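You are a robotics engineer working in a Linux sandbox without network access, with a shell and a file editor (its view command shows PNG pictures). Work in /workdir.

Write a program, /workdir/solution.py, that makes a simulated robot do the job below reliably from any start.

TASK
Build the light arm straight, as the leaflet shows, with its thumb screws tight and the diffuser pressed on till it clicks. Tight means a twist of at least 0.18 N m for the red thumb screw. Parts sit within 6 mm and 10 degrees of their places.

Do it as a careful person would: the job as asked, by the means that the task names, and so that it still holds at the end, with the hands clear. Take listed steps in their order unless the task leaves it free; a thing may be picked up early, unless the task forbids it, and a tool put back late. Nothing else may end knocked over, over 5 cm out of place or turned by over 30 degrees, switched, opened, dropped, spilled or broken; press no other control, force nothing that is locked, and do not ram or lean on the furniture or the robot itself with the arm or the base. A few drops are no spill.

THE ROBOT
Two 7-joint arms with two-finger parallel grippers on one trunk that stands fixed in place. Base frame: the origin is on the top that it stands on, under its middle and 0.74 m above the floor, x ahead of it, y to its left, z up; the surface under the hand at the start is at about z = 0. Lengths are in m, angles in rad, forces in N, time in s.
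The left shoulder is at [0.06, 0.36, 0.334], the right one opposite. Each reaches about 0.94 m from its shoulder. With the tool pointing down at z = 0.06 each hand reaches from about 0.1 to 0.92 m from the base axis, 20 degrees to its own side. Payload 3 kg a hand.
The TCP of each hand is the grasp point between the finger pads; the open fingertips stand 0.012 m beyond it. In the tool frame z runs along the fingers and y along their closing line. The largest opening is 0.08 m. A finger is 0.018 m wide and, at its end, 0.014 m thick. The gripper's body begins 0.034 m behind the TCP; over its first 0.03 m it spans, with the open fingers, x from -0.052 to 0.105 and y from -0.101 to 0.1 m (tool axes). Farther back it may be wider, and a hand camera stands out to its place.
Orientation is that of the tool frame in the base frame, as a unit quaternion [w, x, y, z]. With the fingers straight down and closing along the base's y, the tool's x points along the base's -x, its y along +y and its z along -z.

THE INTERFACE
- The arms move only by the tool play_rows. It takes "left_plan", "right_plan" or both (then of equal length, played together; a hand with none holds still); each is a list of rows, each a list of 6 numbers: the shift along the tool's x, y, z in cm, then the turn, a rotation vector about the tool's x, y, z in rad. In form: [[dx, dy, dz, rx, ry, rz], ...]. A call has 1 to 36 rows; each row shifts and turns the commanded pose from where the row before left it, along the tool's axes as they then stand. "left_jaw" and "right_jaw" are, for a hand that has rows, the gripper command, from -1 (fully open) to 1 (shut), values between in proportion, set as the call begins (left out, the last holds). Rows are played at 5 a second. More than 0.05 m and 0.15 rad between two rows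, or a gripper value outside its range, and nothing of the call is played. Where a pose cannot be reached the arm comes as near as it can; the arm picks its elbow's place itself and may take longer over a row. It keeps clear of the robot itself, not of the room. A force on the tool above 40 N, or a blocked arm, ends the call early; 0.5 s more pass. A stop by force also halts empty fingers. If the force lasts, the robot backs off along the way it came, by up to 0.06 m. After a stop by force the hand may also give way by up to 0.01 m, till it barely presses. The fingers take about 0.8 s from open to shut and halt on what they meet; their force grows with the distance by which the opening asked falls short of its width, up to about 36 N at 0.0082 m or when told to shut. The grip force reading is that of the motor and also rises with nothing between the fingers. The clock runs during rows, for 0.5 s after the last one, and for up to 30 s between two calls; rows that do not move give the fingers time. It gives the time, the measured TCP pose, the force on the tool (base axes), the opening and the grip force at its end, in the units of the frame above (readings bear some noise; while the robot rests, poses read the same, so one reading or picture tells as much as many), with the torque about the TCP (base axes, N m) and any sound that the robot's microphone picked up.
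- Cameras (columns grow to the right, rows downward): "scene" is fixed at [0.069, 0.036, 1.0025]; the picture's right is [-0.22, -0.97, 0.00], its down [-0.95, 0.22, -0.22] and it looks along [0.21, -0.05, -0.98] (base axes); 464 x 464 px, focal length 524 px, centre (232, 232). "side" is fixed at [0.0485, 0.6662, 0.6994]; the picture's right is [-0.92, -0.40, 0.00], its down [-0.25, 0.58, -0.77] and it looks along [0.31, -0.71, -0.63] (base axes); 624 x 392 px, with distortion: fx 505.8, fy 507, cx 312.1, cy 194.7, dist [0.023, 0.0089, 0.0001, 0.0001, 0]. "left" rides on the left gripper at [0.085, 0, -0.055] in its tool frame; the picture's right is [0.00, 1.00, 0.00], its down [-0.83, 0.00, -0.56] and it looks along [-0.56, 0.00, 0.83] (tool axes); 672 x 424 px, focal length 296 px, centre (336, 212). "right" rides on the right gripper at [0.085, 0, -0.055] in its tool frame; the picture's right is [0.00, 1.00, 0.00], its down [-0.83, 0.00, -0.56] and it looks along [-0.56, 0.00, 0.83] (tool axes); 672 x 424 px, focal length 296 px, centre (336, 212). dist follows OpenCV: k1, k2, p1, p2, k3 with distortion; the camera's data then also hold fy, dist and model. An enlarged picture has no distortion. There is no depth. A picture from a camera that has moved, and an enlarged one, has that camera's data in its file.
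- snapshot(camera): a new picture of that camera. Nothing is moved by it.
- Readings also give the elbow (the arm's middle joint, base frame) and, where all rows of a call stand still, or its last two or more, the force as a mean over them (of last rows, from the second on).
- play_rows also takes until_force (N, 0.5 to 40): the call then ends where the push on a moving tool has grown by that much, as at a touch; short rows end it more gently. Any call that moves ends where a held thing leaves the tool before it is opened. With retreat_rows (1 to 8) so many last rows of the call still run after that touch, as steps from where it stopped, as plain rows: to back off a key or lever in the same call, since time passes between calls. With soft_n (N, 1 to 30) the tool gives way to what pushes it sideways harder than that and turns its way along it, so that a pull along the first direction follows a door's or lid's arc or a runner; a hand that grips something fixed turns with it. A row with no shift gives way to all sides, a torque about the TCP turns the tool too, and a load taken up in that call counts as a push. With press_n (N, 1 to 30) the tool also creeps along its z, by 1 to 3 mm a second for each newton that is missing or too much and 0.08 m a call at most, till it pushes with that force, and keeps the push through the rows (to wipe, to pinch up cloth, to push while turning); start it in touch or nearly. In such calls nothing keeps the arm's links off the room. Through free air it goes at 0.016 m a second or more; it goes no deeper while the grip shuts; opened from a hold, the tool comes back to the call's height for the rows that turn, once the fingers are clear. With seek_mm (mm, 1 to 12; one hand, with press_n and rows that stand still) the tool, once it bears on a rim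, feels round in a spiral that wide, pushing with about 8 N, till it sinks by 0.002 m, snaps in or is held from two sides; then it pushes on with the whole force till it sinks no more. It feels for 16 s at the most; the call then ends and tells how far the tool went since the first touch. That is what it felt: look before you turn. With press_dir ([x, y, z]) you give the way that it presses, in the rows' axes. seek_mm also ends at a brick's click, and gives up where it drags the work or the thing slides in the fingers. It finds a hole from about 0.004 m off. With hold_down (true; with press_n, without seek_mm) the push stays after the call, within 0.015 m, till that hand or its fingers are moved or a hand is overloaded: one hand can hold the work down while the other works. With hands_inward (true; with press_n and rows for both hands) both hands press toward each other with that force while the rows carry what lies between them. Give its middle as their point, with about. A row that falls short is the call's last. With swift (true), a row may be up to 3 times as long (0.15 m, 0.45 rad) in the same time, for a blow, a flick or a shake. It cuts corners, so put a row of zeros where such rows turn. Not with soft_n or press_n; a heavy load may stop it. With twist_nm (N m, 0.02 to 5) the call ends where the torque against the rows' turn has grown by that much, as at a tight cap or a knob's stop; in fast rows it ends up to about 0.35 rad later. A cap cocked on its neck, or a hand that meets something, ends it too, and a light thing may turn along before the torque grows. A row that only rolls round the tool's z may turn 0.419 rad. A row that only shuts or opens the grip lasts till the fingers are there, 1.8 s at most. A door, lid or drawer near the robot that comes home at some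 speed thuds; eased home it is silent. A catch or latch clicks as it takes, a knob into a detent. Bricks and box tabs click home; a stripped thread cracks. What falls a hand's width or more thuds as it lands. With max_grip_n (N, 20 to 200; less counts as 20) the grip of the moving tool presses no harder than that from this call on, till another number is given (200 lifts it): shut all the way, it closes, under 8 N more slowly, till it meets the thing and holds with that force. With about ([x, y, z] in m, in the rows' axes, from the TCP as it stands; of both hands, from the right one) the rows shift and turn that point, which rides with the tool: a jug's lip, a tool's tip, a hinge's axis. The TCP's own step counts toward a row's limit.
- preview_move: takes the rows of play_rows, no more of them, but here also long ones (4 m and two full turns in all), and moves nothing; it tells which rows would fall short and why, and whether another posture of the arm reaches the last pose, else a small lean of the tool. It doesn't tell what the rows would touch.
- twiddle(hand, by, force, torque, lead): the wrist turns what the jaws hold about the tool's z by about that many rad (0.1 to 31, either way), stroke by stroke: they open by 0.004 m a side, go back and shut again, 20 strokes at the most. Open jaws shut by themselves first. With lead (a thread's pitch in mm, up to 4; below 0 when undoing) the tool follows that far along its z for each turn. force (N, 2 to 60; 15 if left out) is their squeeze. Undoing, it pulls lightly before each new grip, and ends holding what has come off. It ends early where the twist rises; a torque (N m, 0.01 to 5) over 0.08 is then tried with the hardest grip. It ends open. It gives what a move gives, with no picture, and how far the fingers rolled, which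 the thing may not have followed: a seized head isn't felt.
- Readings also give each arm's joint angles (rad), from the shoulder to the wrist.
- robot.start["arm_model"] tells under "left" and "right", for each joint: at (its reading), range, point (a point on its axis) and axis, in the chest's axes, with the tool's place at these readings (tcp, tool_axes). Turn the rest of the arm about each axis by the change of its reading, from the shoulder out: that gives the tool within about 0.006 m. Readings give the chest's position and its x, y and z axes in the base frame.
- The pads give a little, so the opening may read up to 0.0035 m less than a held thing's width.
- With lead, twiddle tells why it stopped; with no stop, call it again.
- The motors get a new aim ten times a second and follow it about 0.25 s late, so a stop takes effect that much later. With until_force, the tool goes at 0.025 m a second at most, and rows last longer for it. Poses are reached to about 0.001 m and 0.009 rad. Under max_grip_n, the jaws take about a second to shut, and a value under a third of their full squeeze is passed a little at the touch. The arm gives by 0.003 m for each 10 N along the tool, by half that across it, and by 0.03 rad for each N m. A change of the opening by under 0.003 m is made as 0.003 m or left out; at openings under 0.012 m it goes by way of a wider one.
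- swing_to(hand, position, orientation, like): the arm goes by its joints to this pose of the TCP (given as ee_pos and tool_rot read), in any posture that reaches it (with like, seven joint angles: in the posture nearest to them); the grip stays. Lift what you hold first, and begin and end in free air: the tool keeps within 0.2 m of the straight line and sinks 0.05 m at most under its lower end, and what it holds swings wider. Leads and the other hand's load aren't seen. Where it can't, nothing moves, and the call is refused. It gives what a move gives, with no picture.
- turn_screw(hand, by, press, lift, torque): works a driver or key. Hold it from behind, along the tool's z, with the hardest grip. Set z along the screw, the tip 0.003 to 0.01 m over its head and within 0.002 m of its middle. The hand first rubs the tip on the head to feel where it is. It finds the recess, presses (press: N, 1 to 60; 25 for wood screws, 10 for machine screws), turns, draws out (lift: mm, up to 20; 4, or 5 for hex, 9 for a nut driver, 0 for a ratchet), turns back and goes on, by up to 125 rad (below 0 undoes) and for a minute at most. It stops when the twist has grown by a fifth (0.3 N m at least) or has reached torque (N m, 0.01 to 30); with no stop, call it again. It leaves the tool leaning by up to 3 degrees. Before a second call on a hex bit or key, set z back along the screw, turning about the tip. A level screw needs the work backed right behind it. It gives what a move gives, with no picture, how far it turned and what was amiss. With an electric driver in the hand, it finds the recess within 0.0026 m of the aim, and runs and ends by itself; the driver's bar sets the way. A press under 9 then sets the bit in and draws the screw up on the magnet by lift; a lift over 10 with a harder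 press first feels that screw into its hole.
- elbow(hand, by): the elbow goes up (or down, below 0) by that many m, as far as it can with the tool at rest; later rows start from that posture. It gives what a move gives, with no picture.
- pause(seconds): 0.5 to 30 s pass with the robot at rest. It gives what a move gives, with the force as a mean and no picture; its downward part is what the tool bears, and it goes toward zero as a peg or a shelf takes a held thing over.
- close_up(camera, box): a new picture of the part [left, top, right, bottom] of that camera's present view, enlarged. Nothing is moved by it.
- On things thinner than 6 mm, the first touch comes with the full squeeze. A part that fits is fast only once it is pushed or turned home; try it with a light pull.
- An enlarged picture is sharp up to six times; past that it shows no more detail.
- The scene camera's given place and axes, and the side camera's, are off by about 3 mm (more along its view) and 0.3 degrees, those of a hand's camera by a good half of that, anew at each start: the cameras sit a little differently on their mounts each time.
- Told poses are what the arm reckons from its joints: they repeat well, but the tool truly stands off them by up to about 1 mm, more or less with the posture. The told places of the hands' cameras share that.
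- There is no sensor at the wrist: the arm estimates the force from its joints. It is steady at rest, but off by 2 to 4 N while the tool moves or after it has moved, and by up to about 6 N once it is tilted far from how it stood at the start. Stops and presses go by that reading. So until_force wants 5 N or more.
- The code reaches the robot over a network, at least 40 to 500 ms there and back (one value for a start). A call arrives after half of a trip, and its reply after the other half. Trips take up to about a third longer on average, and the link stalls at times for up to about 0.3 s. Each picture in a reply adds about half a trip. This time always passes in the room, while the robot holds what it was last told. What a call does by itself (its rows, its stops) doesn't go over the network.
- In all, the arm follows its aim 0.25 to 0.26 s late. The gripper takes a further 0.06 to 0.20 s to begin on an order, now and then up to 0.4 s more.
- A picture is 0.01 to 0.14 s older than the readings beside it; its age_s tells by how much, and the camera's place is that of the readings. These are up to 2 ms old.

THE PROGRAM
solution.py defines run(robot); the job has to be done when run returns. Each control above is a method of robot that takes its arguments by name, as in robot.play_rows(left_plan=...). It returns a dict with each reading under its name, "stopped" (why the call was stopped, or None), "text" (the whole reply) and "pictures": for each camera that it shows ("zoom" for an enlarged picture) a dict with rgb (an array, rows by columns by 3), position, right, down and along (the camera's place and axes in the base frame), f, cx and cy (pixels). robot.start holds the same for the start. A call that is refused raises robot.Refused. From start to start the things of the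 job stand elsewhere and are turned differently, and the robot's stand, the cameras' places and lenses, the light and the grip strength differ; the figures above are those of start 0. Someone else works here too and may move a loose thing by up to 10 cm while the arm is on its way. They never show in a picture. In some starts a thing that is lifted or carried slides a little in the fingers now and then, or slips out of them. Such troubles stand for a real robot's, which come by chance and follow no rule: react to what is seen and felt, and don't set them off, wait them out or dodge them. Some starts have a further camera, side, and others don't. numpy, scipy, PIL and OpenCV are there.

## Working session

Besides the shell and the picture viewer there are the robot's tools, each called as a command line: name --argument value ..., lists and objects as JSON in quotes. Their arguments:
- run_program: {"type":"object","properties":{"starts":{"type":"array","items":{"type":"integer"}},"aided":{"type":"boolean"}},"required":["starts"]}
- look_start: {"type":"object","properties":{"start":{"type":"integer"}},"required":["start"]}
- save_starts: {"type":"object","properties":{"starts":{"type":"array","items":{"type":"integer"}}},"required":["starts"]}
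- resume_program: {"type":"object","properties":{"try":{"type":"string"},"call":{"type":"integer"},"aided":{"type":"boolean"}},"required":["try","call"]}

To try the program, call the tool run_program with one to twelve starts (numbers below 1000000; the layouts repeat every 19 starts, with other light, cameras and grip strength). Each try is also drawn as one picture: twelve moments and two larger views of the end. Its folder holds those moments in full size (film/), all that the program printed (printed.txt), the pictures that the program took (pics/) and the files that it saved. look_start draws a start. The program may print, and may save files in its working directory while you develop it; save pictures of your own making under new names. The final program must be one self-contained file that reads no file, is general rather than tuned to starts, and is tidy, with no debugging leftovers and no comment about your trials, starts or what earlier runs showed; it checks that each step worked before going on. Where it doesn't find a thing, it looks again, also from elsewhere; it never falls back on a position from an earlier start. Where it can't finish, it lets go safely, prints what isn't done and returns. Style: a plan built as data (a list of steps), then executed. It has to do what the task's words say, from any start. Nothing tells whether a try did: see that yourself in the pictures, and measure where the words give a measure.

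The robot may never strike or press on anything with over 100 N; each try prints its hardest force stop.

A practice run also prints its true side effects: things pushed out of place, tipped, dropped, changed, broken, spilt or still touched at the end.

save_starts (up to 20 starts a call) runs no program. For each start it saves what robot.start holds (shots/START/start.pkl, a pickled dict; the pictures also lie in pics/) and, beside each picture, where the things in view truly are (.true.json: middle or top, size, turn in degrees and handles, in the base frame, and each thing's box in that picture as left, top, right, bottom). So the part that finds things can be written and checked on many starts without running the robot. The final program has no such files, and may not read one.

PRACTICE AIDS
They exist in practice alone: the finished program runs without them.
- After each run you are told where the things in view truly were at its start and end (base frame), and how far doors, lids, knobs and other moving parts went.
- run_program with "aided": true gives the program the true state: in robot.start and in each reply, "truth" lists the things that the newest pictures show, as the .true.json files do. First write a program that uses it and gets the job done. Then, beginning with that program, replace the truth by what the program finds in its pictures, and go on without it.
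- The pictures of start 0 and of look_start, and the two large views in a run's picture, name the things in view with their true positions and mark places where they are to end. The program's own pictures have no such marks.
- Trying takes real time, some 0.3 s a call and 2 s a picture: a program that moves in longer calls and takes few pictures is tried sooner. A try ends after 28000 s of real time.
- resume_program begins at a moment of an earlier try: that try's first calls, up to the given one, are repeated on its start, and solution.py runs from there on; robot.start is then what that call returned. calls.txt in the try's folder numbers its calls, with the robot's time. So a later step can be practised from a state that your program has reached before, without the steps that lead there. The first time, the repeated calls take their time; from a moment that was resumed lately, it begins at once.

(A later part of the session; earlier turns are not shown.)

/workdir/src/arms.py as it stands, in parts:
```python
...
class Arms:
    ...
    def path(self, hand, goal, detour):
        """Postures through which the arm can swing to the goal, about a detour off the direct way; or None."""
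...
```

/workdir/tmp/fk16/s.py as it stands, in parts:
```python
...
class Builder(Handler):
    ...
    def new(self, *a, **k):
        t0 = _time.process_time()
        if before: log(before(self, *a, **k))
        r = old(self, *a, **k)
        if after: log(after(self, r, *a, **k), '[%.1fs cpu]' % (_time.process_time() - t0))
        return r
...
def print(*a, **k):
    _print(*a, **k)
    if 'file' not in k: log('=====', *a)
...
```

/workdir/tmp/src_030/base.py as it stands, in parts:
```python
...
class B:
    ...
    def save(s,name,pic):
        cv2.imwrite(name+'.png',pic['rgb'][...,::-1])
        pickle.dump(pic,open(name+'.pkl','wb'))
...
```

```bash
cd /workdir && sed -n 1830,2146p solution.py
```

```text
        if not any(arms.go(giver, [give, give @ STEP_BACK]) for give in meetings[:3]):
            return self.put_aside(giver)
        need(self.eyes.see_held(giver), f"the {thing.kind.name} sits badly in the {giver} hand")
        other = self.planner.taking_over(giver, thing, self.present_grasp(giver), goal, offered=True)
        need(other, f"the {thing.kind.name} has slid in the {giver} hand")
        tool = thing.T @ other.tool
        arms.jaws(taker, other.width + WIDE)
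        need(arms.go(taker, [tool @ STEP_BACK, tool]), f"the {taker} hand can't come to the {giver} one")
        leaving, way_out = taker, tool @ STEP_BACK
        try:
            for distance in (0.02, 0):
                before = thing.T
                need(self.eyes.see_offered(taker, thing), f"the {taker} hand does not see the {thing.kind.name}")
                tool = carried(tool, thing, before)
                self.approach(taker, tool @ pose([0, 0, -distance]))
            self.grip(taker, thing, Grasp(inv(thing.T) @ tool, other.width))
            leaving, way_out = giver, arms.aim[giver] @ STEP_BACK
            self.release(giver, arms.opening(giver) + WIDE)
        finally:
            arms.line(leaving, way_out, step=0.012)
            arms.park(leaving)
        need(self.eyes.see_held(taker), f"the {thing.kind.name} sits badly in the {taker} hand")

    def fetch(self, thing, goal):
        """Gets a thing into a hand that can bring it to its goal, and tells how that hand does so."""
        for _ in range(10):
            hand = self.holder_of(thing)
            if hand is None:
                self.pick(thing, goal)
            elif visit := self.planner.placing([hand], thing, self.present_grasp(hand), goal, drop=2.5 * MM):
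                return visit
            elif self.planner.taking_over(hand, thing, self.present_grasp(hand), goal):
                self.hand_over(hand, goal)
            else:
                self.put_aside(hand)
        raise Trouble(f"no grip is found that brings the {thing.kind.name} to its place")

    def make_way(self, kind, poses, tools, opening):
        """Looks round, moves what is in the way of these poses of a part and the hand, and returns the part to use."""
        world = self.world
        self.eyes.survey()
        line = apply(world.board.T, np.linspace([0, 0, 0], [0.22, 0, 0], 23))
        parts = [thing for thing in world.loose if thing.kind is kind]
        need(parts, f"no {kind.name} is to be found")
        part = min(parts, key=lambda thing: (
            thing.distance(line).min() + 0.1 * self.arms.whim() - bool(self.holder_of(thing))))
        blockers = [thing for thing in world.loose if thing is not part and not self.holder_of(thing) and (
            any(Thing(kind, T).distance(thing.points).min() < 10 * MM for T in poses)
            or any(hand_distance(tool, opening, thing.points) < 2.5 * MM for tool in tools))]
        for hand in HANDS:
            held = self.arms.held[hand]
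            if held and (blockers or held is not part or self.arms.failures > 2 or not self.eyes.see_held(hand)):
                self.put_aside(hand)
        for thing in blockers:
            self.set_aside(thing)
        return part


# ---------------------------------------------------------------- the job
SLIDE_HEIGHT = 20.5 * MM
SCREW_ENTRY = 12 * MM
SHANK = 17 * MM
TORQUE, PITCH = 0.27, 0.8
DIFFUSER_SEAT = 14 * MM
CLICK_FORCES = (32, 38)
NUDGES = np.array([[0, 0, 0], [1, 0, 0], [-1, 0, 0], [0, 1, 0], [0, -1, 0]]) * MM
KNOB_GRASP = Grasp(tool_down([0, 0, 0.5 * MM], 0), 25.4 * MM)
SLIDER = "left"


def flat(T):
    """A pose laid flat on the board."""
    return pose([*T[:2, 3], BOARD_TOP]) @ turn(z=yaw_of(T))


class Builder(Handler):
    """The steps of the job. Each one checks its own result."""

    def links(self):
        return [thing for thing in self.world.built if thing.kind not in (SCREW, DIFFUSER)]

    def seat(self, base, kind):
        """The pose of a part that is joined to this one and keeps the light arm straight."""
        joint = flat(base.hole(base.kind.fork))[:3, 3]
        return frame(joint, UP, apply(self.world.board.T, [0.25, 0, 0]) - joint) @ pose([-kind.plug, 0, 0])

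    def measure(self, hand, link, *terms):
        """Measures a part that lies flat on the board. False if it is not there."""
        link.T = flat(link.T)
        self.arms.note_hold(link)
        return self.eyes.refit(hand, link, *terms)

    def misfit(self, base, part):
        """How far a part's hinge hole and its heading are from where they should be."""
        seat = Thing(part.kind, self.seat(base, part.kind))
        return gap(flat(seat.hole(part.kind.plug)), flat(part.hole(part.kind.plug)))

    def steer(self, base, part, lead):
        """Slides the held part on the board till it lies in line, this far out of its seat."""
        arms, seat = self.arms, self.seat(base, part.kind)
        there = seat @ pose([lead, 0, 0]) @ inv(flat(part.T)) @ arms.tool(SLIDER)
        tool = flat(there @ turn(y=np.pi)) @ tool_down([0, 0, SLIDE_HEIGHT], 0)
        if not arms.line(SLIDER, tool, step=0.003, until_force=15):
            arms.settle(SLIDER, tool, seat[:3, 0], 0.35 * MM)

    def get_ready(self):
        arms = self.arms
        for hand in HANDS:
            arms.shift(hand, max(0, PARKED[hand][2, 3] - arms.tool(hand)[2, 3]) * UP)
        for hand in HANDS:
            self.eyes.calibrate(hand)
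        self.eyes.measure_grip(self.eyes.find_board())

    def slide_in(self, kind):
        """Lays an arm or the lamp before the open joint, and slides its prongs in."""
        arms, base = self.arms, self.links()[-1]
        grasp = Grasp(tool_down([0, 0, SLIDE_HEIGHT], 0), (46 if kind is LAMP else 15.4) * MM)
        lane = [self.seat(base, kind) @ pose([x, 0, 0]) for x in (0, RUN_UP)]
        part = self.make_way(kind, lane, [T @ grasp.tool for T in lane], grasp.width + WIDE)
        if not self.holder_of(part):
            self.eyes.inspect(part)
        x, y, z = apply(inv(lane[0]), part.T[:3, 3])
        if not (-8 * MM < x < RUN_UP + 5 * MM and np.hypot(y, z) < 8 * MM and gap(part.T, lane[0])[1] < 0.2):
            self.put(self.fetch(part, Goal(lane[1:], MOST_LEAN)))
        with self.over(SLIDER, flat(part.T) @ grasp.tool):
            opening = grasp.width + (NARROW if kind is LAMP else WIDE)
            arms.jaws(SLIDER, opening)
            need(self.measure(SLIDER, part, 4 * MM, (0.004, 0.004, 0.1)),
                 f"the {kind.name} does not lie before the joint")
            need(self.measure(SLIDER, base), f"the {base.kind.name} is not in its place")
            tool = flat(part.T) @ grasp.tool
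            arms.line(SLIDER, above(tool))
            self.approach(SLIDER, tool, 0.4 * MM)
            self.grip(SLIDER, part, grasp)
            try:
                self.join(base, part)
            finally:
                self.release(SLIDER, opening)
        part.inspected = False
        slack = min(1 + 0.15 * arms.failures, 2) * MM
        need(self.measure(SLIDER, part) and self.measure(SLIDER, base)
             and within(self.misfit(base, part), slack, 0.02), f"the {kind.name} does not sit right in its joint")
        self.world.mount(part)

    def join(self, base, part):
        need(self.measure(SLIDER, part, 2 * MM), f"the {part.kind.name} sits badly in the hand")
        self.measure(SLIDER, base, 1 * MM, (0.002, 0.002, 0.005))
        lead = apply(inv(self.seat(base, part.kind)), part.T[:3, 3])[0]
        self.steer(base, part, lead)
        for _ in range(4):
            self.steer(base, part, 0)
            self.measure(SLIDER, part, 2 * MM)
            if within(self.misfit(base, part), 0.6 * MM, 0.01):
                return
        if not within(self.misfit(base, part), 3 * MM, 0.2):
            self.steer(base, part, RUN_UP)
            raise Trouble(f"the {part.kind.name} does not slide into its joint")

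    def standing(self, depth):
        """The pose of a screw whose tip is this deep in the last joint."""
        part = self.links()[-1]
        return pose(part.hole(part.kind.plug)[:3, 3] + (SCREW_LENGTH - depth) * UP)

    def check_joint(self, hand):
        base, part = self.links()[-2:]
        need(self.measure(hand, part) and within(self.misfit(base, part), 5 * MM, 0.03),
             f"the {part.kind.name} has shifted in its joint", Undone)

    def insert(self, kind):
        """Stands a thumb screw in the last joint."""
        arms, poses = self.arms, spun(self.standing(SCREW_ENTRY))
        screw = self.make_way(kind, [], [T @ KNOB_GRASP.tool for T in poses], KNOB_GRASP.width + WIDE)
        visit = self.fetch(screw, Goal(poses, 0.26))
        hand = visit.hand

        def tool_for(depth):
            return frame(self.standing(depth)[:3, 3], UP, screw.T[:3, 0]) @ inv(arms.hold[hand])

        with self.over(hand, visit.tool):
            self.check_joint(hand)
            for nudge in 1.2 * NUDGES:
                for height in (15 * MM, 4 * MM):
                    need(self.eyes.see_held(hand), f"the {kind.name} sits badly in the {hand} hand")
                    self.approach(hand, tool_for(-height))
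                self.measure(hand, self.links()[-1], 1.5 * MM)
                arms.settle(hand, moved(tool_for(-4 * MM), nudge), slack=0.35 * MM)
                if self.lower(hand, moved(arms.aim[hand], -(SCREW_ENTRY + 5 * MM) * UP), 7) < 4.5 * MM:
                    self.release(hand, visit.opening)
                    return self.world.mount(screw)
                arms.line(hand, tool_for(-15 * MM))
            raise Undone(f"the {kind.name} does not go into the joint")

    def tighten(self, kind):
        """Turns the screw in the last joint till it is tight."""
        arms, screw, part = self.arms, self.world.built[-1], self.links()[-1]
        goal = Goal(spun(self.standing(SCREW_ENTRY)), lean=0.1, roll=0.65)
        visit = self.planner.placing(HANDS, screw, KNOB_GRASP, goal)
        need(visit, f"no hand can get at the {kind.name}")
        hand, reply = visit.hand, {}
        with self.over(hand, visit.tool, goal.roll):
            arms.jaws(hand, KNOB_GRASP.width + WIDE, max_grip_n=200)
            need(self.measure(hand, part), f"the {part.kind.name} is not in its place")
            need(self.eyes.refit(hand, screw, 5 * MM, (0.03, 0.03, 0.3)),
                 f"the {kind.name} is not in the joint", Undone)
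            top = [*self.standing(0)[:2, 3], screw.T[2, 3] + KNOB_GRASP.tool[2, 3]]
            self.approach(hand, pose(top, visit.tool[:3, :3]))
            for _ in range(4):
                reply = arms.call("twiddle", hand=hand, by=20, torque=TORQUE, lead=PITCH)
                arms.aim[hand] = arms.tool(hand)
                if reply["stopped"]:
                    break
        need("torque" in (reply["stopped"] or ""), f"the {kind.name} does not get tight")
        screw.T = self.standing(SHANK)
        need(self.measure(hand, part) and self.eyes.refit(hand, screw, 5 * MM, (0.01, 0.01, 0.3))
             and screw.T[2, 3] - self.standing(SHANK)[2, 3] < 2.5 * MM, f"the {kind.name} is not down on the joint")
        screw.T = frame(self.standing(SHANK)[:3, 3], UP, screw.T[:3, 0])
        self.world.weld()

    def cap(self, kind):
        """Sets the diffuser on the lamp."""
        arms, lamp = self.arms, self.links()[-1]
        poses = spun(lamp.T @ pose(DIFFUSER_SEAT * UP))
        diffuser = self.make_way(kind, poses[:1], [poses[0] @ tool_down([0, 0, 14 * MM], 0)], 48 * MM + WIDE)
        visit = self.fetch(diffuser, Goal(poses, 0.6))
        hand = visit.hand

        def tool_for(height):
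            return frame(lamp.T[:3, 3] + (DIFFUSER_SEAT + height) * UP, UP, diffuser.T[:3, 0]) @ inv(arms.hold[hand])

        with self.over(hand, visit.tool):
            need(self.measure(hand, lamp), f"the {lamp.kind.name} is not in its place")
            need(self.eyes.see_held(hand), f"the {kind.name} sits badly in the {hand} hand")
            for nudge in 1.5 * NUDGES:
                self.approach(hand, moved(tool_for(10 * MM), nudge), 0.45 * MM)
                if self.lower(hand, moved(arms.aim[hand], -13 * MM * UP), 8) < 6.5 * MM:
                    self.release(hand, visit.opening)
                    return self.world.mount(diffuser)
                arms.line(hand, tool_for(15 * MM))
            raise Trouble(f"the {kind.name} does not go over the lamp's rim")

    def press(self, kind):
        """Presses the diffuser on till it clicks."""
        arms, diffuser, lamp = self.arms, self.world.built[-1], self.links()[-1]
        fingertips = Grasp(tool_down([0, 0, 28 * MM], 0), 0)
        visit = self.planner.placing(HANDS, diffuser, fingertips, Goal(spun(lamp.T @ pose(DIFFUSER_SEAT * UP)), 0.1))
        need(visit, f"no hand can get at the {kind.name}")
        hand = visit.hand
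        with self.over(hand, visit.tool):
            arms.jaws(hand, 0)
            need(self.eyes.refit(hand, diffuser, 3 * MM, (0.05, 0.05, 0.03)),
                 f"the {kind.name} is not on the lamp", Undone)
            tool, before = pose(apply(diffuser.T, fingertips.tool[:3, 3]), visit.tool[:3, :3]), diffuser.T
            for force in CLICK_FORCES:
                self.approach(hand, moved(tool, 8 * MM * UP))
                self.lower(hand, moved(tool, -17 * MM * UP), force)
                if clicked := "snap" in arms.heard or "click" in arms.heard:
                    break
        seated = self.eyes.refit(hand, diffuser, 3 * MM, (0.05, 0.05, 0.03)) and diffuser.T[2, 2] > 0.998
        sunk = seated and before[2, 3] - diffuser.T[2, 3] > 0.8 * MM
        need(clicked or sunk, f"the {kind.name} does not click on", Undone)

    def recover(self):
        """Makes ready for another try."""
        for thing in self.world.loose:
            thing.inspected = False

    def withdraw(self):
        """Puts down what is still held and takes the hands clear."""
        for hand in HANDS:
            if self.arms.held[hand]:
                self.put_aside(hand)
        for hand in HANDS:
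            self.arms.park(hand)


PLAN = [
    ("find the board and the hand grip", Builder.get_ready),
    ("slide the long blue arm into the grip", Builder.slide_in, BLUE),
    ("stand the first thumb screw in its joint", Builder.insert, SCREW),
    ("tighten the first thumb screw", Builder.tighten, SCREW),
    ("slide the short gold arm into the blue one", Builder.slide_in, GOLD),
    ("stand the second thumb screw in its joint", Builder.insert, SCREW),
    ("tighten the second thumb screw", Builder.tighten, SCREW),
    ("slide the lamp into the gold arm", Builder.slide_in, LAMP),
    ("stand the third thumb screw in its joint", Builder.insert, SCREW),
    ("tighten the third thumb screw", Builder.tighten, SCREW),
    ("set the diffuser on the lamp", Builder.cap, DIFFUSER),
    ("press the diffuser on till it clicks", Builder.press, DIFFUSER),
]
MOST_TRIES = 12


def run(robot):
    builder, done, tries = Builder(robot), 0, [0] * len(PLAN)
    while done < len(PLAN) and tries[done] < MOST_TRIES:
        words, action, *arguments = PLAN[done]
        builder.arms.failures = tries[done]
        try:
            action(builder, *arguments)
            print("Done:", words)
            done += 1
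            builder.arms.start_afresh()
        except (Trouble, robot.Refused) as trouble:
            print(f"Trying to {words}: {trouble}")
            tries[done] += 1
            if isinstance(trouble, Undone):
                builder.world.unmount()
                done -= 1
            builder.recover()
    for _ in range(3):
        try:
            builder.withdraw()
            break
        except (Trouble, robot.Refused) as trouble:
            print("Trying to take the hands clear:", trouble)
    for words, *_ in PLAN[done:]:
        print("Not done:", words)
```

```bash
cd /workdir && sed -n 1,20p runs/033_start121/calls.txt; ls runs/033_start121/pics/*.png | wc -l; python3 - <<'E'
from PIL import Image, ImageDraw
import glob,os
fs=[f for f in sorted(glob.glob('runs/033_start121/pics/*zoom.png')) if 20<int(os.path.basename(f)[:3])<460]
print(len(fs),[os.path.basename(f)[:3] for f in fs])
for k in range(0,len(fs),30):
    W=Image.new('RGB',(6*330,5*230))
    for i,f in enumerate(fs[k:k+30]):
        im=Image.open(f).convert('RGB'); im.thumbnail((330,230)); ImageDraw.Draw(im).text((3,3),os.path.basename(f)[:3],fill=(255,255,0))
        W.paste(im,(i%6*330,i//6*230))
    W.save(f'tmp/sheet121_{k//30}.png')
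E
```

```text
1 1.4 s play_rows
2 2.7 s play_rows
3 3.9 s play_rows
4 5.8 s swing_to
5 7.2 s pause
6 7.6 s snapshot
7 8.3 s close_up
8 10.2 s swing_to
9 11.4 s play_rows
10 13.8 s swing_to
11 15.2 s pause
12 15.6 s snapshot
13 16.2 s close_up
14 18.4 s swing_to
15 19.8 s pause
16 20.2 s snapshot
17 20.8 s close_up
18 24.2 s swing_to
19 25.7 s pause
20 26.1 s close_up
174
81 ['024', '028', '030', '035', '041', '050', '054', '072', '074', '080', '082', '091', '095', '100', '103', '107', '110', '114', '120', '128', '133', '141', '145', '153', '159', '161', '164', '167', '176', '180', '183', '192', '195', '198', '207', '213', '220', '227', '230', '234', '244', '246', '251', '261', '263', '273', '275', '281', '283', '291', '295', '298', '302', '304', '308', '310', '319', '321', '329', '331', '338', '342', '344', '349', '351', '355', '362', '373', '376', '380', '385', '394', '403', '411', '418', '428', '433', '439', '446', '453', '457']
```

View /workdir/tmp/sheet121_0.png

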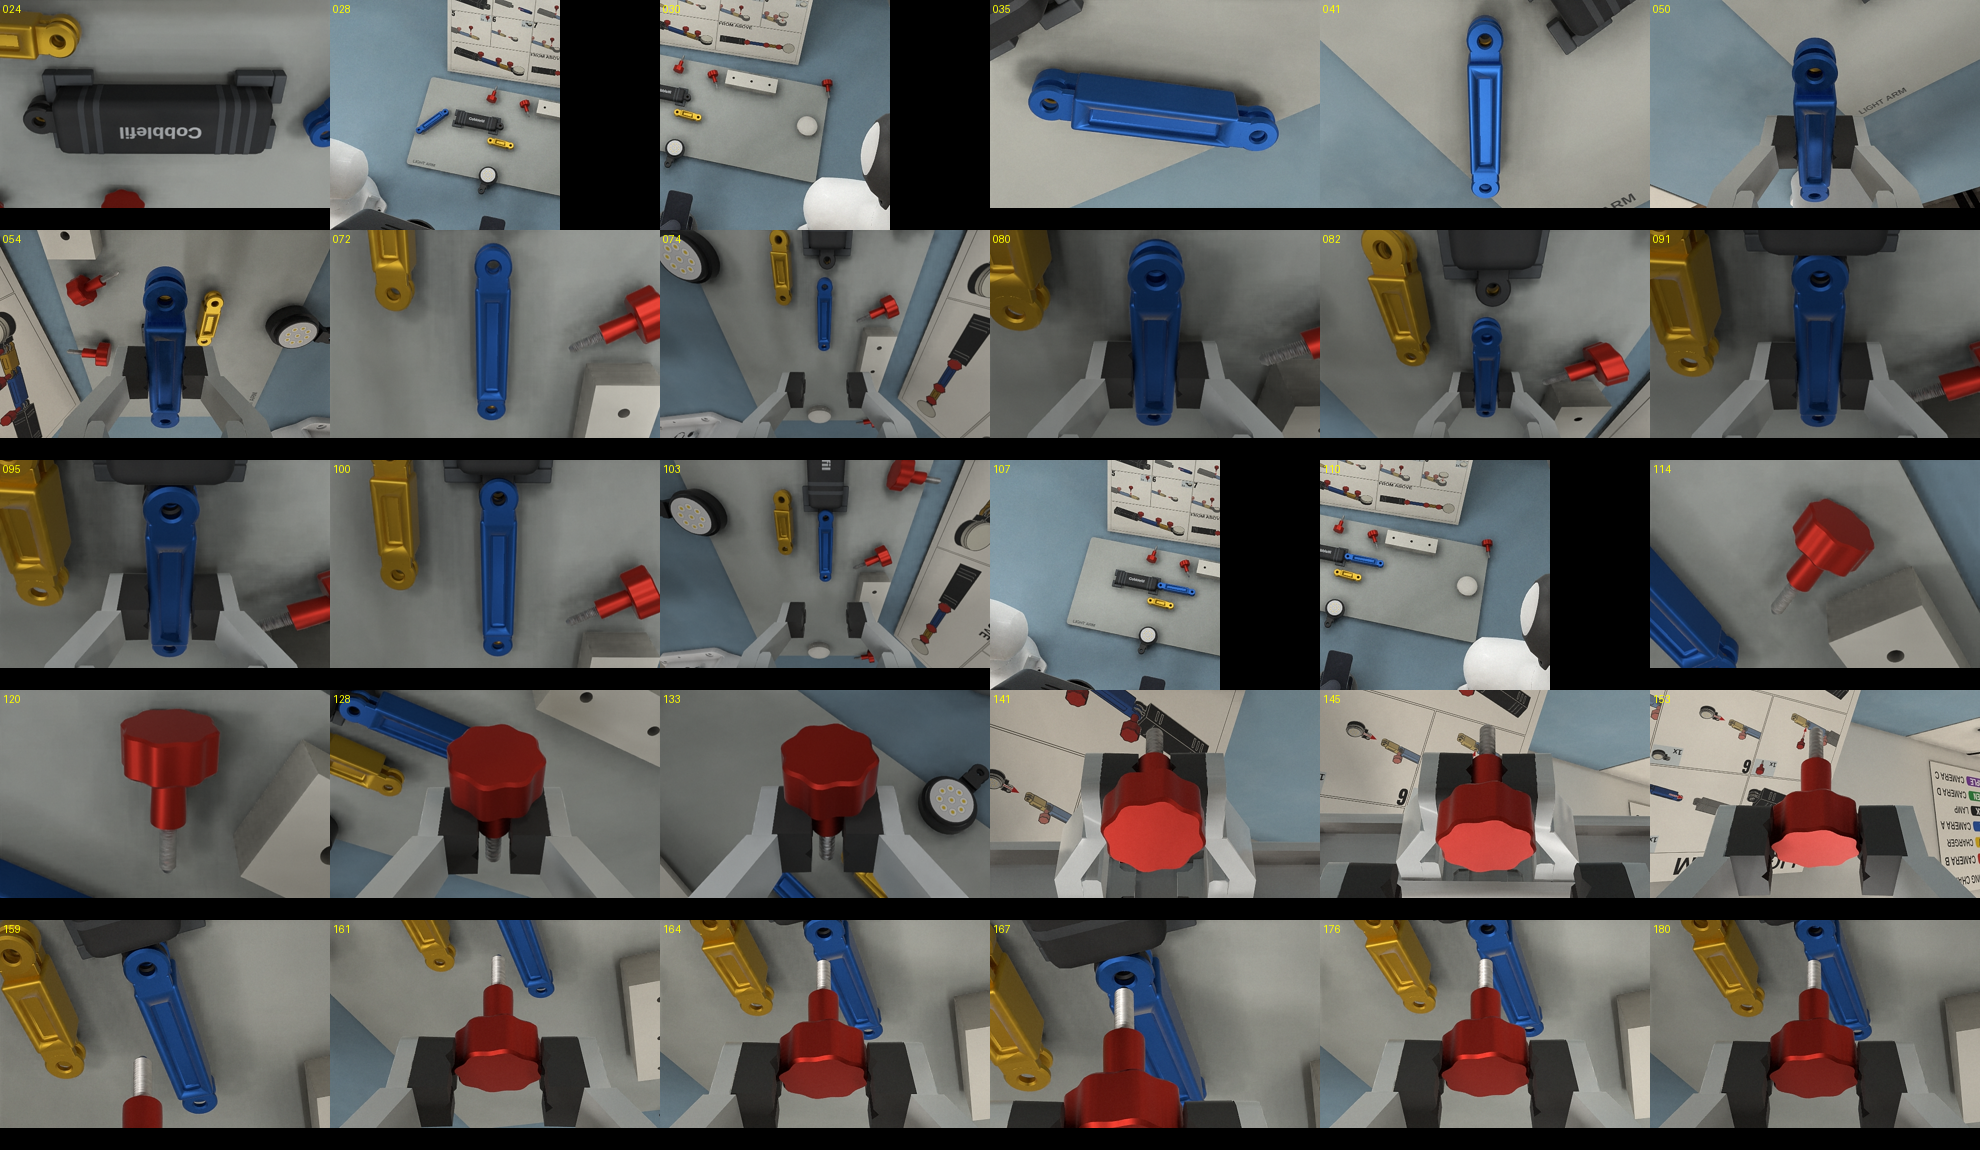

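```bash
cd /workdir && python3 - <<'E'
from PIL import Image, ImageDraw
W=Image.new('RGB',(3*672,2*424))
for i,n in enumerate(['082','091','095','100','103','167']):
    im=Image.open(f'runs/033_start121/pics/{n}_zoom.png').convert('RGB'); im.thumbnail((672,424)); ImageDraw.Draw(im).text((3,3),n,fill=(255,255,0))
    W.paste(im,(i%3*672,i//3*424))
W.save('tmp/j121.png')
E
sed -n 70,105p runs/033_start121/calls.txt | tr '\n' ';'
```

```text
70 117.0 s play_rows;71 118.4 s play_rows;72 119.8 s pause;73 120.2 s close_up;74 121.6 s play_rows;75 123.0 s play_rows;76 124.4 s pause;77 124.8 s close_up;78 126.4 s play_rows;79 129.0 s play_rows;80 130.4 s pause;81 130.8 s close_up;82 132.5 s pause;83 132.9 s close_up;84 135.0 s swing_to;85 136.7 s swing_to;86 138.2 s pause;87 138.6 s close_up;88 142.3 s pause;89 142.7 s close_up;90 145.9 s swing_to;91 147.7 s swing_to;92 149.1 s pause;93 149.5 s close_up;94 159.9 s swing_to;95 160.3 s preview_move;96 161.6 s play_rows;97 163.0 s pause;98 163.4 s close_up;99 164.9 s play_rows;100 169.3 s play_rows;101 170.7 s play_rows;102 172.0 s play_rows;103 176.5 s play_rows;104 177.9 s pause;105 178.3 s close_up;
```

View /workdir/tmp/j121.png

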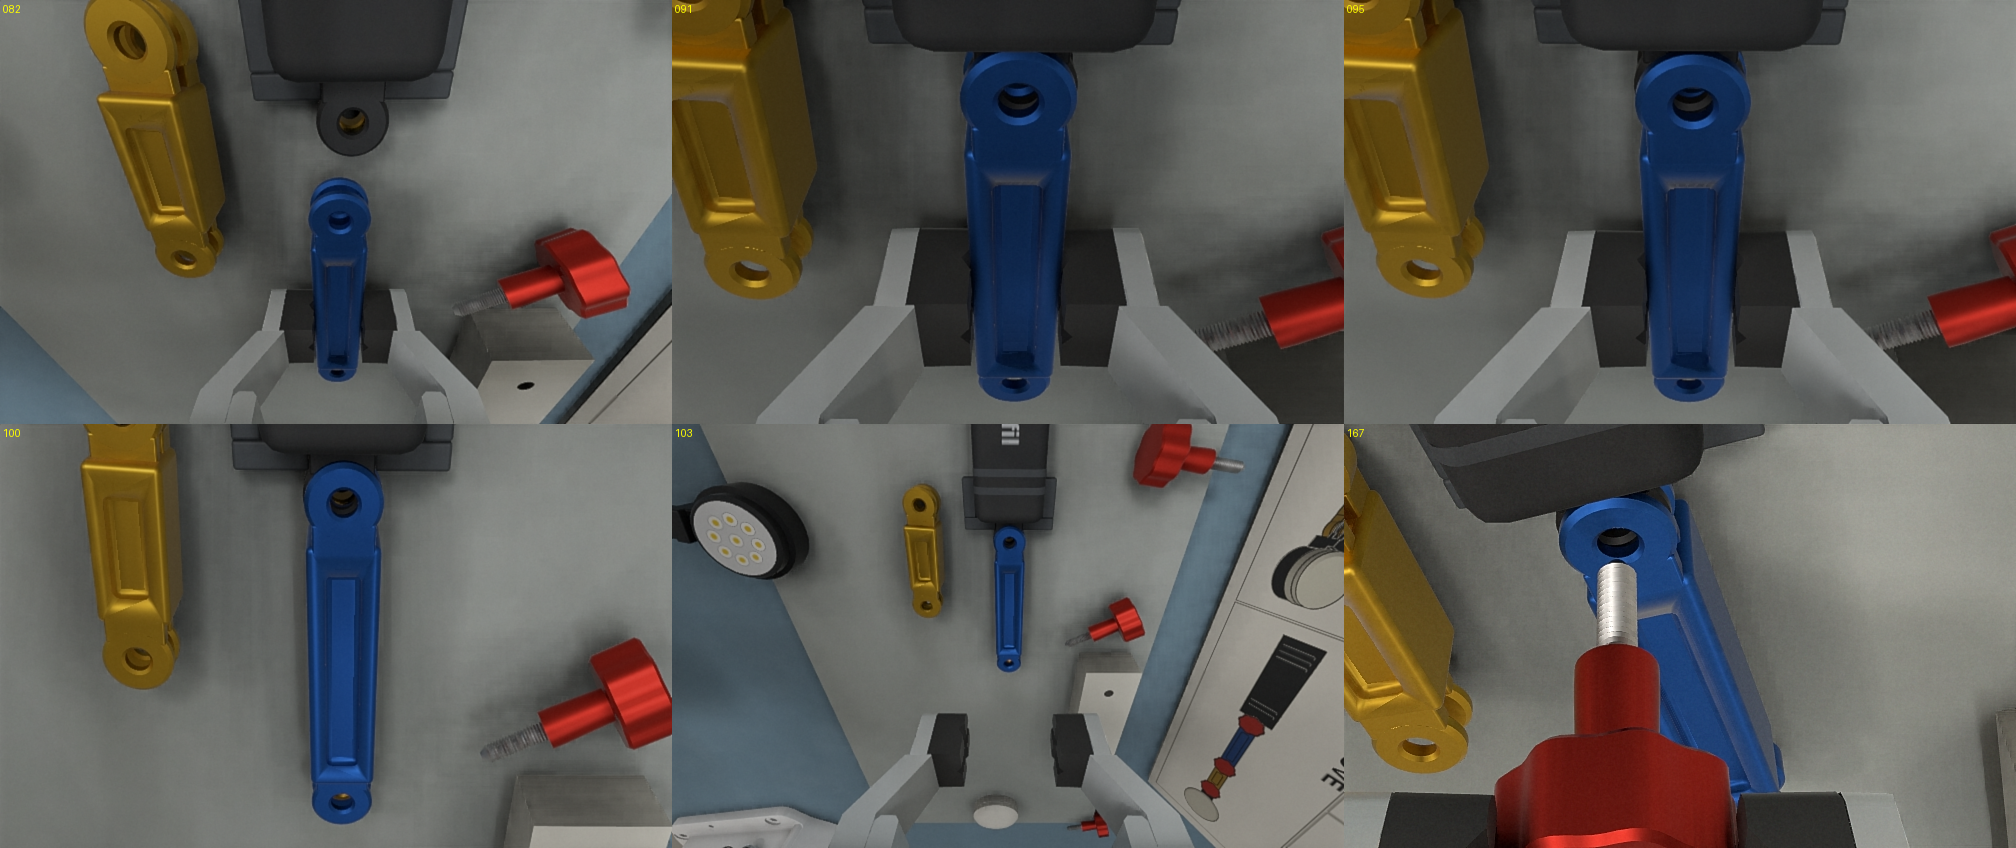

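View /workdir/tmp/sheet121_1.png

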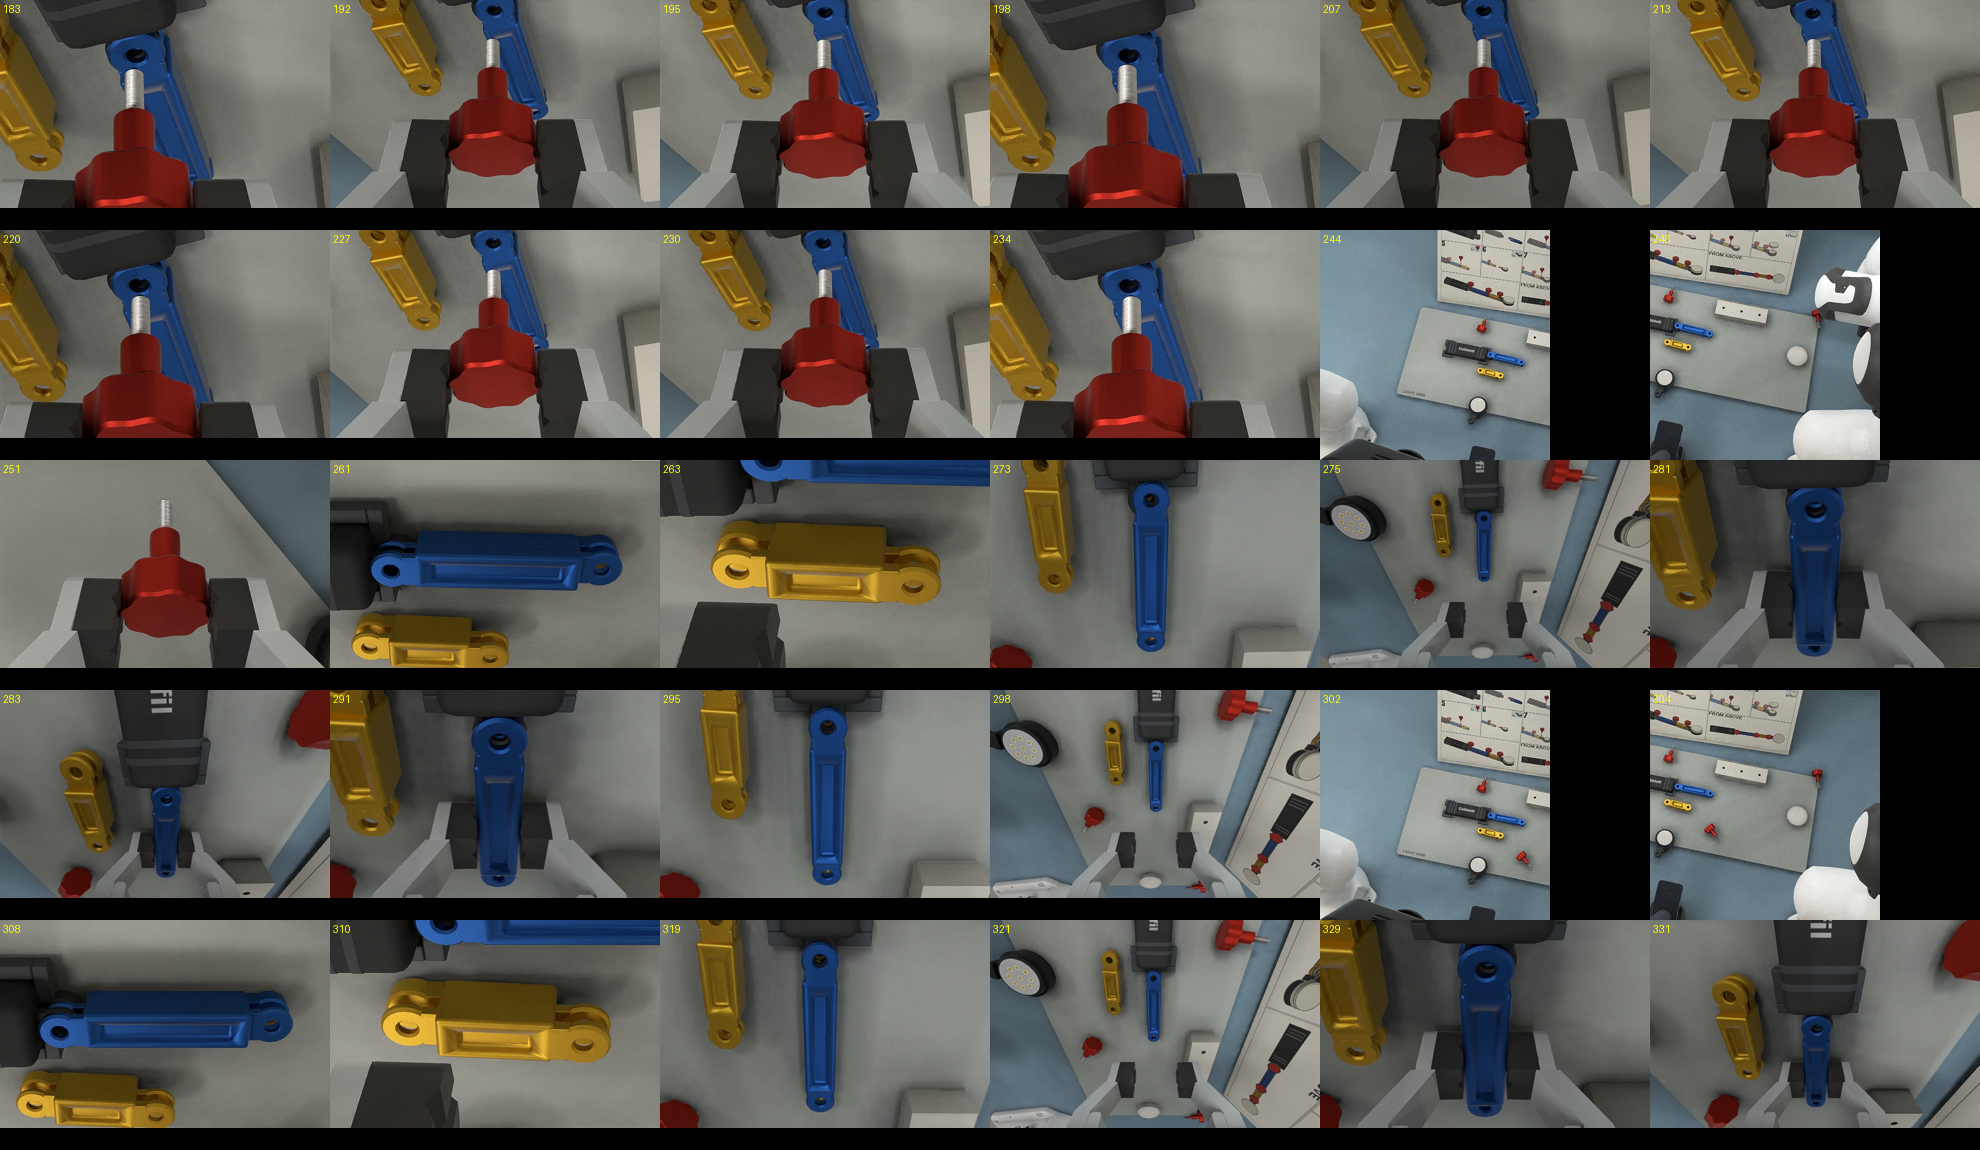

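```bash
cd /workdir && cp -r src tmp/src_033 && ./mk.sh debug && cat src/debug.py && cat lg.sh dev.py
```

```text
2233 solution.py


# ================================================================ development add-on (not part of the final program)
import pickle as _pk, time as _time, sys as _sys
np.set_printoptions(precision=4, suppress=True, linewidth=170)
_LOG = open("log.txt", "w")
_N = dict(view=0, call=0)
def log(*a):
    print(*a, file=_LOG, flush=True)
def desc(T):
    return '%s yaw %.2f up %s' % (np.round(T[:3, 3] * 1000, 2), np.degrees(yaw_of(T)), np.round(T[2, :3], 3))
_call = Arms.call
def _logged_call(self, control, **k):
    t0 = _time.time()
    try:
        r = _call(self, control, **k)
    except self.robot.Refused as e:
        log('   REFUSED', control, {a: np.round(b, 3) if a in ('position', 'like') else b for a, b in k.items() if 'plan' not in a}, str(e)[:200]); raise
    h = k.get('hand') or ('left' if 'left_plan' in k else 'right')
    opt = {a: (len(b) if 'plan' in a else b) for a, b in k.items() if a not in ('position', 'orientation', 'like', 'hand')}
    log('  %6.1f %s %s %s -> %s F%s w %.4f gf %.0f' % (r['time_s'], control, h, opt, np.round(np.array(r[h + '_ee_pos']) * 1000, 1), r[h + '_contact_force'], r[h + '_gripper_width'], r[h + '_gripper_force']),
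        ('q%s' % np.round(r[h + '_joint angles'], 2)) if control == 'swing_to' else '', '(%.1fs)' % (_time.time() - t0))
    known = ('hardest press', 'stops so far', 'time_s', 'left_', 'right_', 'chest', 'left joints', 'right joints')
    for l in r['text'].split('\n'):
        if l and not l.startswith(known): log('         >>', l[:260])
    if r['stopped']: log('         stopped:', r['stopped'])
    return r
Arms.call = _logged_call
_view = Eyes.view
def _logged_view(self, camera, points=None, border=0.0):
    v = _view(self, camera, points, border)
    _N['view'] += 1; v.number = _N['view']
    w = self.world
    pic = dict(v.picture); pic['rgb'] = cv2.imencode('.png', pic['rgb'])[1]
    _pk.dump(dict(picture=pic, camera=v.camera, grey=v.grey, name=camera, error=self.error[camera],
                  reading={k: x for k, x in self.arms.reading.items() if k not in ('pictures', 'arm_model')},
                  board=w.board and w.board.T, leaflet=w.leaflet and w.leaflet.T,
                  built=[(t.kind.name, t.T) for t in w.built], knobs=[[p.corners for p in t.kind.layers.get("red", ())] if t.kind is not SCREW else [] for t in w.built], loose=[(t.kind.name, t.T) for t in w.loose]), open('v%03d.pkl' % v.number, 'wb'))
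    log('  view %d %s f %.0f' % (v.number, camera, v.f))
    return v
Eyes.view = _logged_view
def _wrap(cls, name, before=None, after=None):
    old = getattr(cls, name)
    def new(self, *a, **k):
        t0 = _time.process_time()
        if before: log(before(self, *a, **k))
        r = old(self, *a, **k)
        if after: log(after(self, r, *a, **k), '[%.1fs cpu]' % (_time.process_time() - t0))
        return r
    setattr(cls, name, new)
def _vd(v):
    if not v: return 'None'
    return '%s tool %s z %s y %s lean %.0f open %.0f cost %.2f | grasp %s z %s w %.1f' % (v.hand, np.round(v.tool[:3, 3] * 1000, 1), np.round(v.tool[:3, 2], 2), np.round(v.tool[:3, 1], 2), np.degrees(lean_of(v.tool)), v.opening * 1000, v.cost, np.round(v.grasp.tool[:3, 3] * 1000, 1), np.round(v.grasp.tool[:3, 2], 2), v.grasp.width * 1000)
_last = {}
_bf = best_fit
def best_fit(view, kind, guesses, *terms, **k):
    r = _bf(view, kind, guesses, *terms, **k); first = _last.get('view') != getattr(view, 'number', 0)
    if first or r[1] > _last['share']: _last.update(share=r[1], guess=guesses[0] if first else _last['guess'], n=len(guesses), T=r[0], terms=terms[1:], view=getattr(view, 'number', 0))
    return r
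def _fd(t):
    d = _last['T'] @ inv(_last['guess']); m = apply(_last['guess'], t.kind.middle)
    _pk.dump(dict(kind=t.kind.name, **_last), open('f%03d.pkl' % _N['view'], 'wb'))
    return '%s share %.2f (%d) %s moved %s %.1fdeg' % (t.kind.name, _last['share'], _last['n'], desc(t.T), np.round((apply(d, m) - m) * 1000, 2), np.degrees(gap(d, np.eye(4))[1]))
def _hd(s, h): return 'hold %s axis %s' % (np.round(s.arms.hold[h][:3, 3] * 1000, 2), np.round(s.arms.hold[h][:3, 2], 3))
_id = World.identify
def _ident(self, view, maps, kind, *a):
    r = _id(self, view, maps, kind, *a); log('     identify', kind.name, '%.2f' % r[0], desc(r[1]) if r[1] is not None else None)
    if r[1] is not None: _pk.dump(dict(kind=kind.name, T=r[1], share=r[0]), open('f%03d.pkl' % _N['view'], 'wb'))
    return r
World.identify = _ident
_wrap(Eyes, 'refit', after=lambda s, r, h, t, *a, **k: 'REFIT %s %s' % (r, _fd(t)))
_wrap(Eyes, 'see_held', after=lambda s, r, h: 'HELD %s %s %s' % (r, _fd(s.arms.held[h]), _hd(s, h)))
_wrap(Eyes, 'see_offered', after=lambda s, r, h, t: 'OFFERED %s %s' % (r, _fd(t)))
_wrap(Eyes, 'calibrate', after=lambda s, r, h: 'CALIBRATED %s %s %s' % (h, np.round(s.error[h][:3, 3] * 1000, 2), np.round(rotvec(s.error[h][:3, :3]) * 1000, 1)))
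_wrap(Eyes, 'measure_grip', after=lambda s, r, c: 'GRIP %s leaflet %s scene error %s' % (desc(s.world.built[0].T), desc(s.world.leaflet.T), desc(s.error['scene'])))
_wrap(Eyes, 'survey', before=lambda s: 'SURVEY', after=lambda s, r: 'SURVEYED ' + '; '.join('%s %s%s' % (t.kind.name.split()[1], np.round(t.middle * 1000), '*' * t.inspected) for t in s.world.loose))
_wrap(Eyes, 'inspect', before=lambda s, t: 'INSPECT %s %s' % (t.kind.name, desc(t.T)), after=lambda s, r, t: 'INSPECTED')
_wrap(Planner, 'picking', after=lambda s, r, t, g: 'PICKING %s %s: %s' % (t.kind.name, 'goal' if g else 'aside', _vd(r)))
_wrap(Planner, 'setting_aside', after=lambda s, r, *a: 'ASIDE %s' % _vd(r))
_wrap(Planner, 'meeting', after=lambda s, r, g, a, b: 'MEETING %s %d spread %.0f %s' % (g, len(r), np.degrees(np.arccos(np.clip(a.tool[:3, 2] @ b.tool[:3, 2], -1, 1))), r and np.round(r[0][:3, 2], 2)))
_wrap(Handler, 'fetch', after=lambda s, r, t, g: 'FETCHED %s' % _vd(r))
_wrap(Builder, 'misfit', after=lambda s, r, b, p: '     misfit %.2f mm %.2f deg' % (r[0] * 1000, np.degrees(r[1])))
_print = print
def print(*a, **k):
    _print(*a, **k)
    if 'file' not in k: log('=====', *a)
_wrap(Planner, 'dragging', after=lambda s, r, t: 'DRAGGING %s %s %s' % (t.kind.name, r and _vd(r[0]), r and np.round(r[1] * 1000)))
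#!/bin/bash
# usage: lg.sh run [from] [to]
grep -v "^ *[0-9.]* pause" runs/$1/log.txt | cut -c1-${W:-210} | sed -n "${2:-1},${3:-10000}p"
import pickle,json,glob,os,sys,time
for f in ('head','kin','shapes','vision','world','arms','eyes','grasps','job'):
    if os.path.exists(f'/workdir/src/{f}.py'): exec(compile(open(f'/workdir/src/{f}.py').read(),f'/workdir/src/{f}.py','exec'))
np.set_printoptions(precision=4,suppress=True,linewidth=170)
def load(path):
    if path.endswith('.pkl'): return pickle.load(open(path,'rb'))
    p=json.load(open(path[:-4]+'.json')); p={k:(np.array(v) if isinstance(v,list) else v) for k,v in p.items()}
    p['rgb']=cv2.imread(path)[...,::-1].copy(); return p
def proj(pic,P):
    d=np.asarray(P,float)-pic['position']; z=d@pic['along']
    return np.stack([pic['cx']+pic['f']*(d@pic['right'])/z, pic['cy']+pic['f']*(d@pic['down'])/z],-1),z
def tile(ims,cols,name,scale=1):
    if scale!=1: ims=[cv2.resize(i,None,fx=scale,fy=scale,interpolation=cv2.INTER_AREA) for i in ims]
    h=max(i.shape[0] for i in ims); w=max(i.shape[1] for i in ims)
    W=np.zeros((h*((len(ims)+cols-1)//cols),w*cols,3),np.uint8)
    for k,im in enumerate(ims): W[k//cols*h:k//cols*h+im.shape[0],k%cols*w:k%cols*w+im.shape[1]]=im
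    cv2.imwrite(f'/workdir/tmp/{name}.png',W[...,::-1])
def wire(im,pic,solids,col=(0,255,0)):
    for s,T in solids:
        uv,z=proj(pic,apply(T,s.corners))
        if z.min()<0.005: continue
        cv2.polylines(im,[np.round((cv2.convexHull(uv.astype(np.float32))-0.5)*16).astype(np.int32)],True,col,1,cv2.LINE_AA,4)
    return im
def mkview(pic,grey=(140,145,140)): return View(pic,camera_pose(pic),grey)
def show(view,items,hiders=(),k=1,text=None):
    im=np.clip(view.rgb*145,0,255).astype(np.uint8)
    if k!=1: im=cv2.resize(im,None,fx=k,fy=k,interpolation=cv2.INTER_CUBIC)
    for kind,T in items:
        hd=in_the_way(view,kind,T,hiders); e=outline_errors(view,exposed(view,kind,T,hd),T,hd,3)
        if not e: continue
        P,n,off,st=e; uv=(view.project(P)+0.5)*k-0.5
        for p,o,s in zip(uv,off,st):
            c=(255,0,255) if s<0.15 else (0,255,0) if abs(o)<1.3 else (255,255,0)
            cv2.circle(im,tuple(np.round(p*16).astype(int)),14,c,-1,cv2.LINE_AA,4)
    if text: cv2.putText(im,text,(3,16),0,0.55,(255,255,0),1,cv2.LINE_AA)
    return im
def desc(T):
    return '%s yaw %.2f up %s'%(np.round(T[:3,3]*1000,2),np.degrees(yaw_of(T)),np.round(np.degrees(np.arcsin(np.clip(T[2,:2],-1,1))),2))
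KINDS={k.name:k for k in (BLUE,GOLD,LAMP,SCREW,DIFFUSER,GRIP)}
class Rec:
    def __init__(s,run,n):
        d=pickle.load(open(f'/workdir/runs/{run}/v{n:03d}.pkl','rb')); s.d=d
        pic=dict(d['picture']); pic['rgb']=cv2.imdecode(pic['rgb'],1); s.pic=pic
        s.view=View(pic,d['camera'],d['grey']); s.name=d['name']
        w=s.world=World()
        if d['board'] is not None: w.set_board(d['board'])
        if d['leaflet'] is not None: w.leaflet=Thing(LEAFLET,d['leaflet'])
        w.built=[Thing(KINDS[k],T) for k,T in d['built']]; w.loose=[Thing(KINDS[k],T) for k,T in d['loose']]
        for t,k in zip(w.built,d.get('knobs',())):
            if k: t.kind=Kind(t.kind.name,{'red':[Solid(c) for c in k],**t.kind.layers},plug=t.kind.plug,fork=t.kind.fork)
        class R: start=d['reading']
        s.arms=Arms(R,w); s.tool=s.arms.tool(s.name) if s.name!='scene' else None
```

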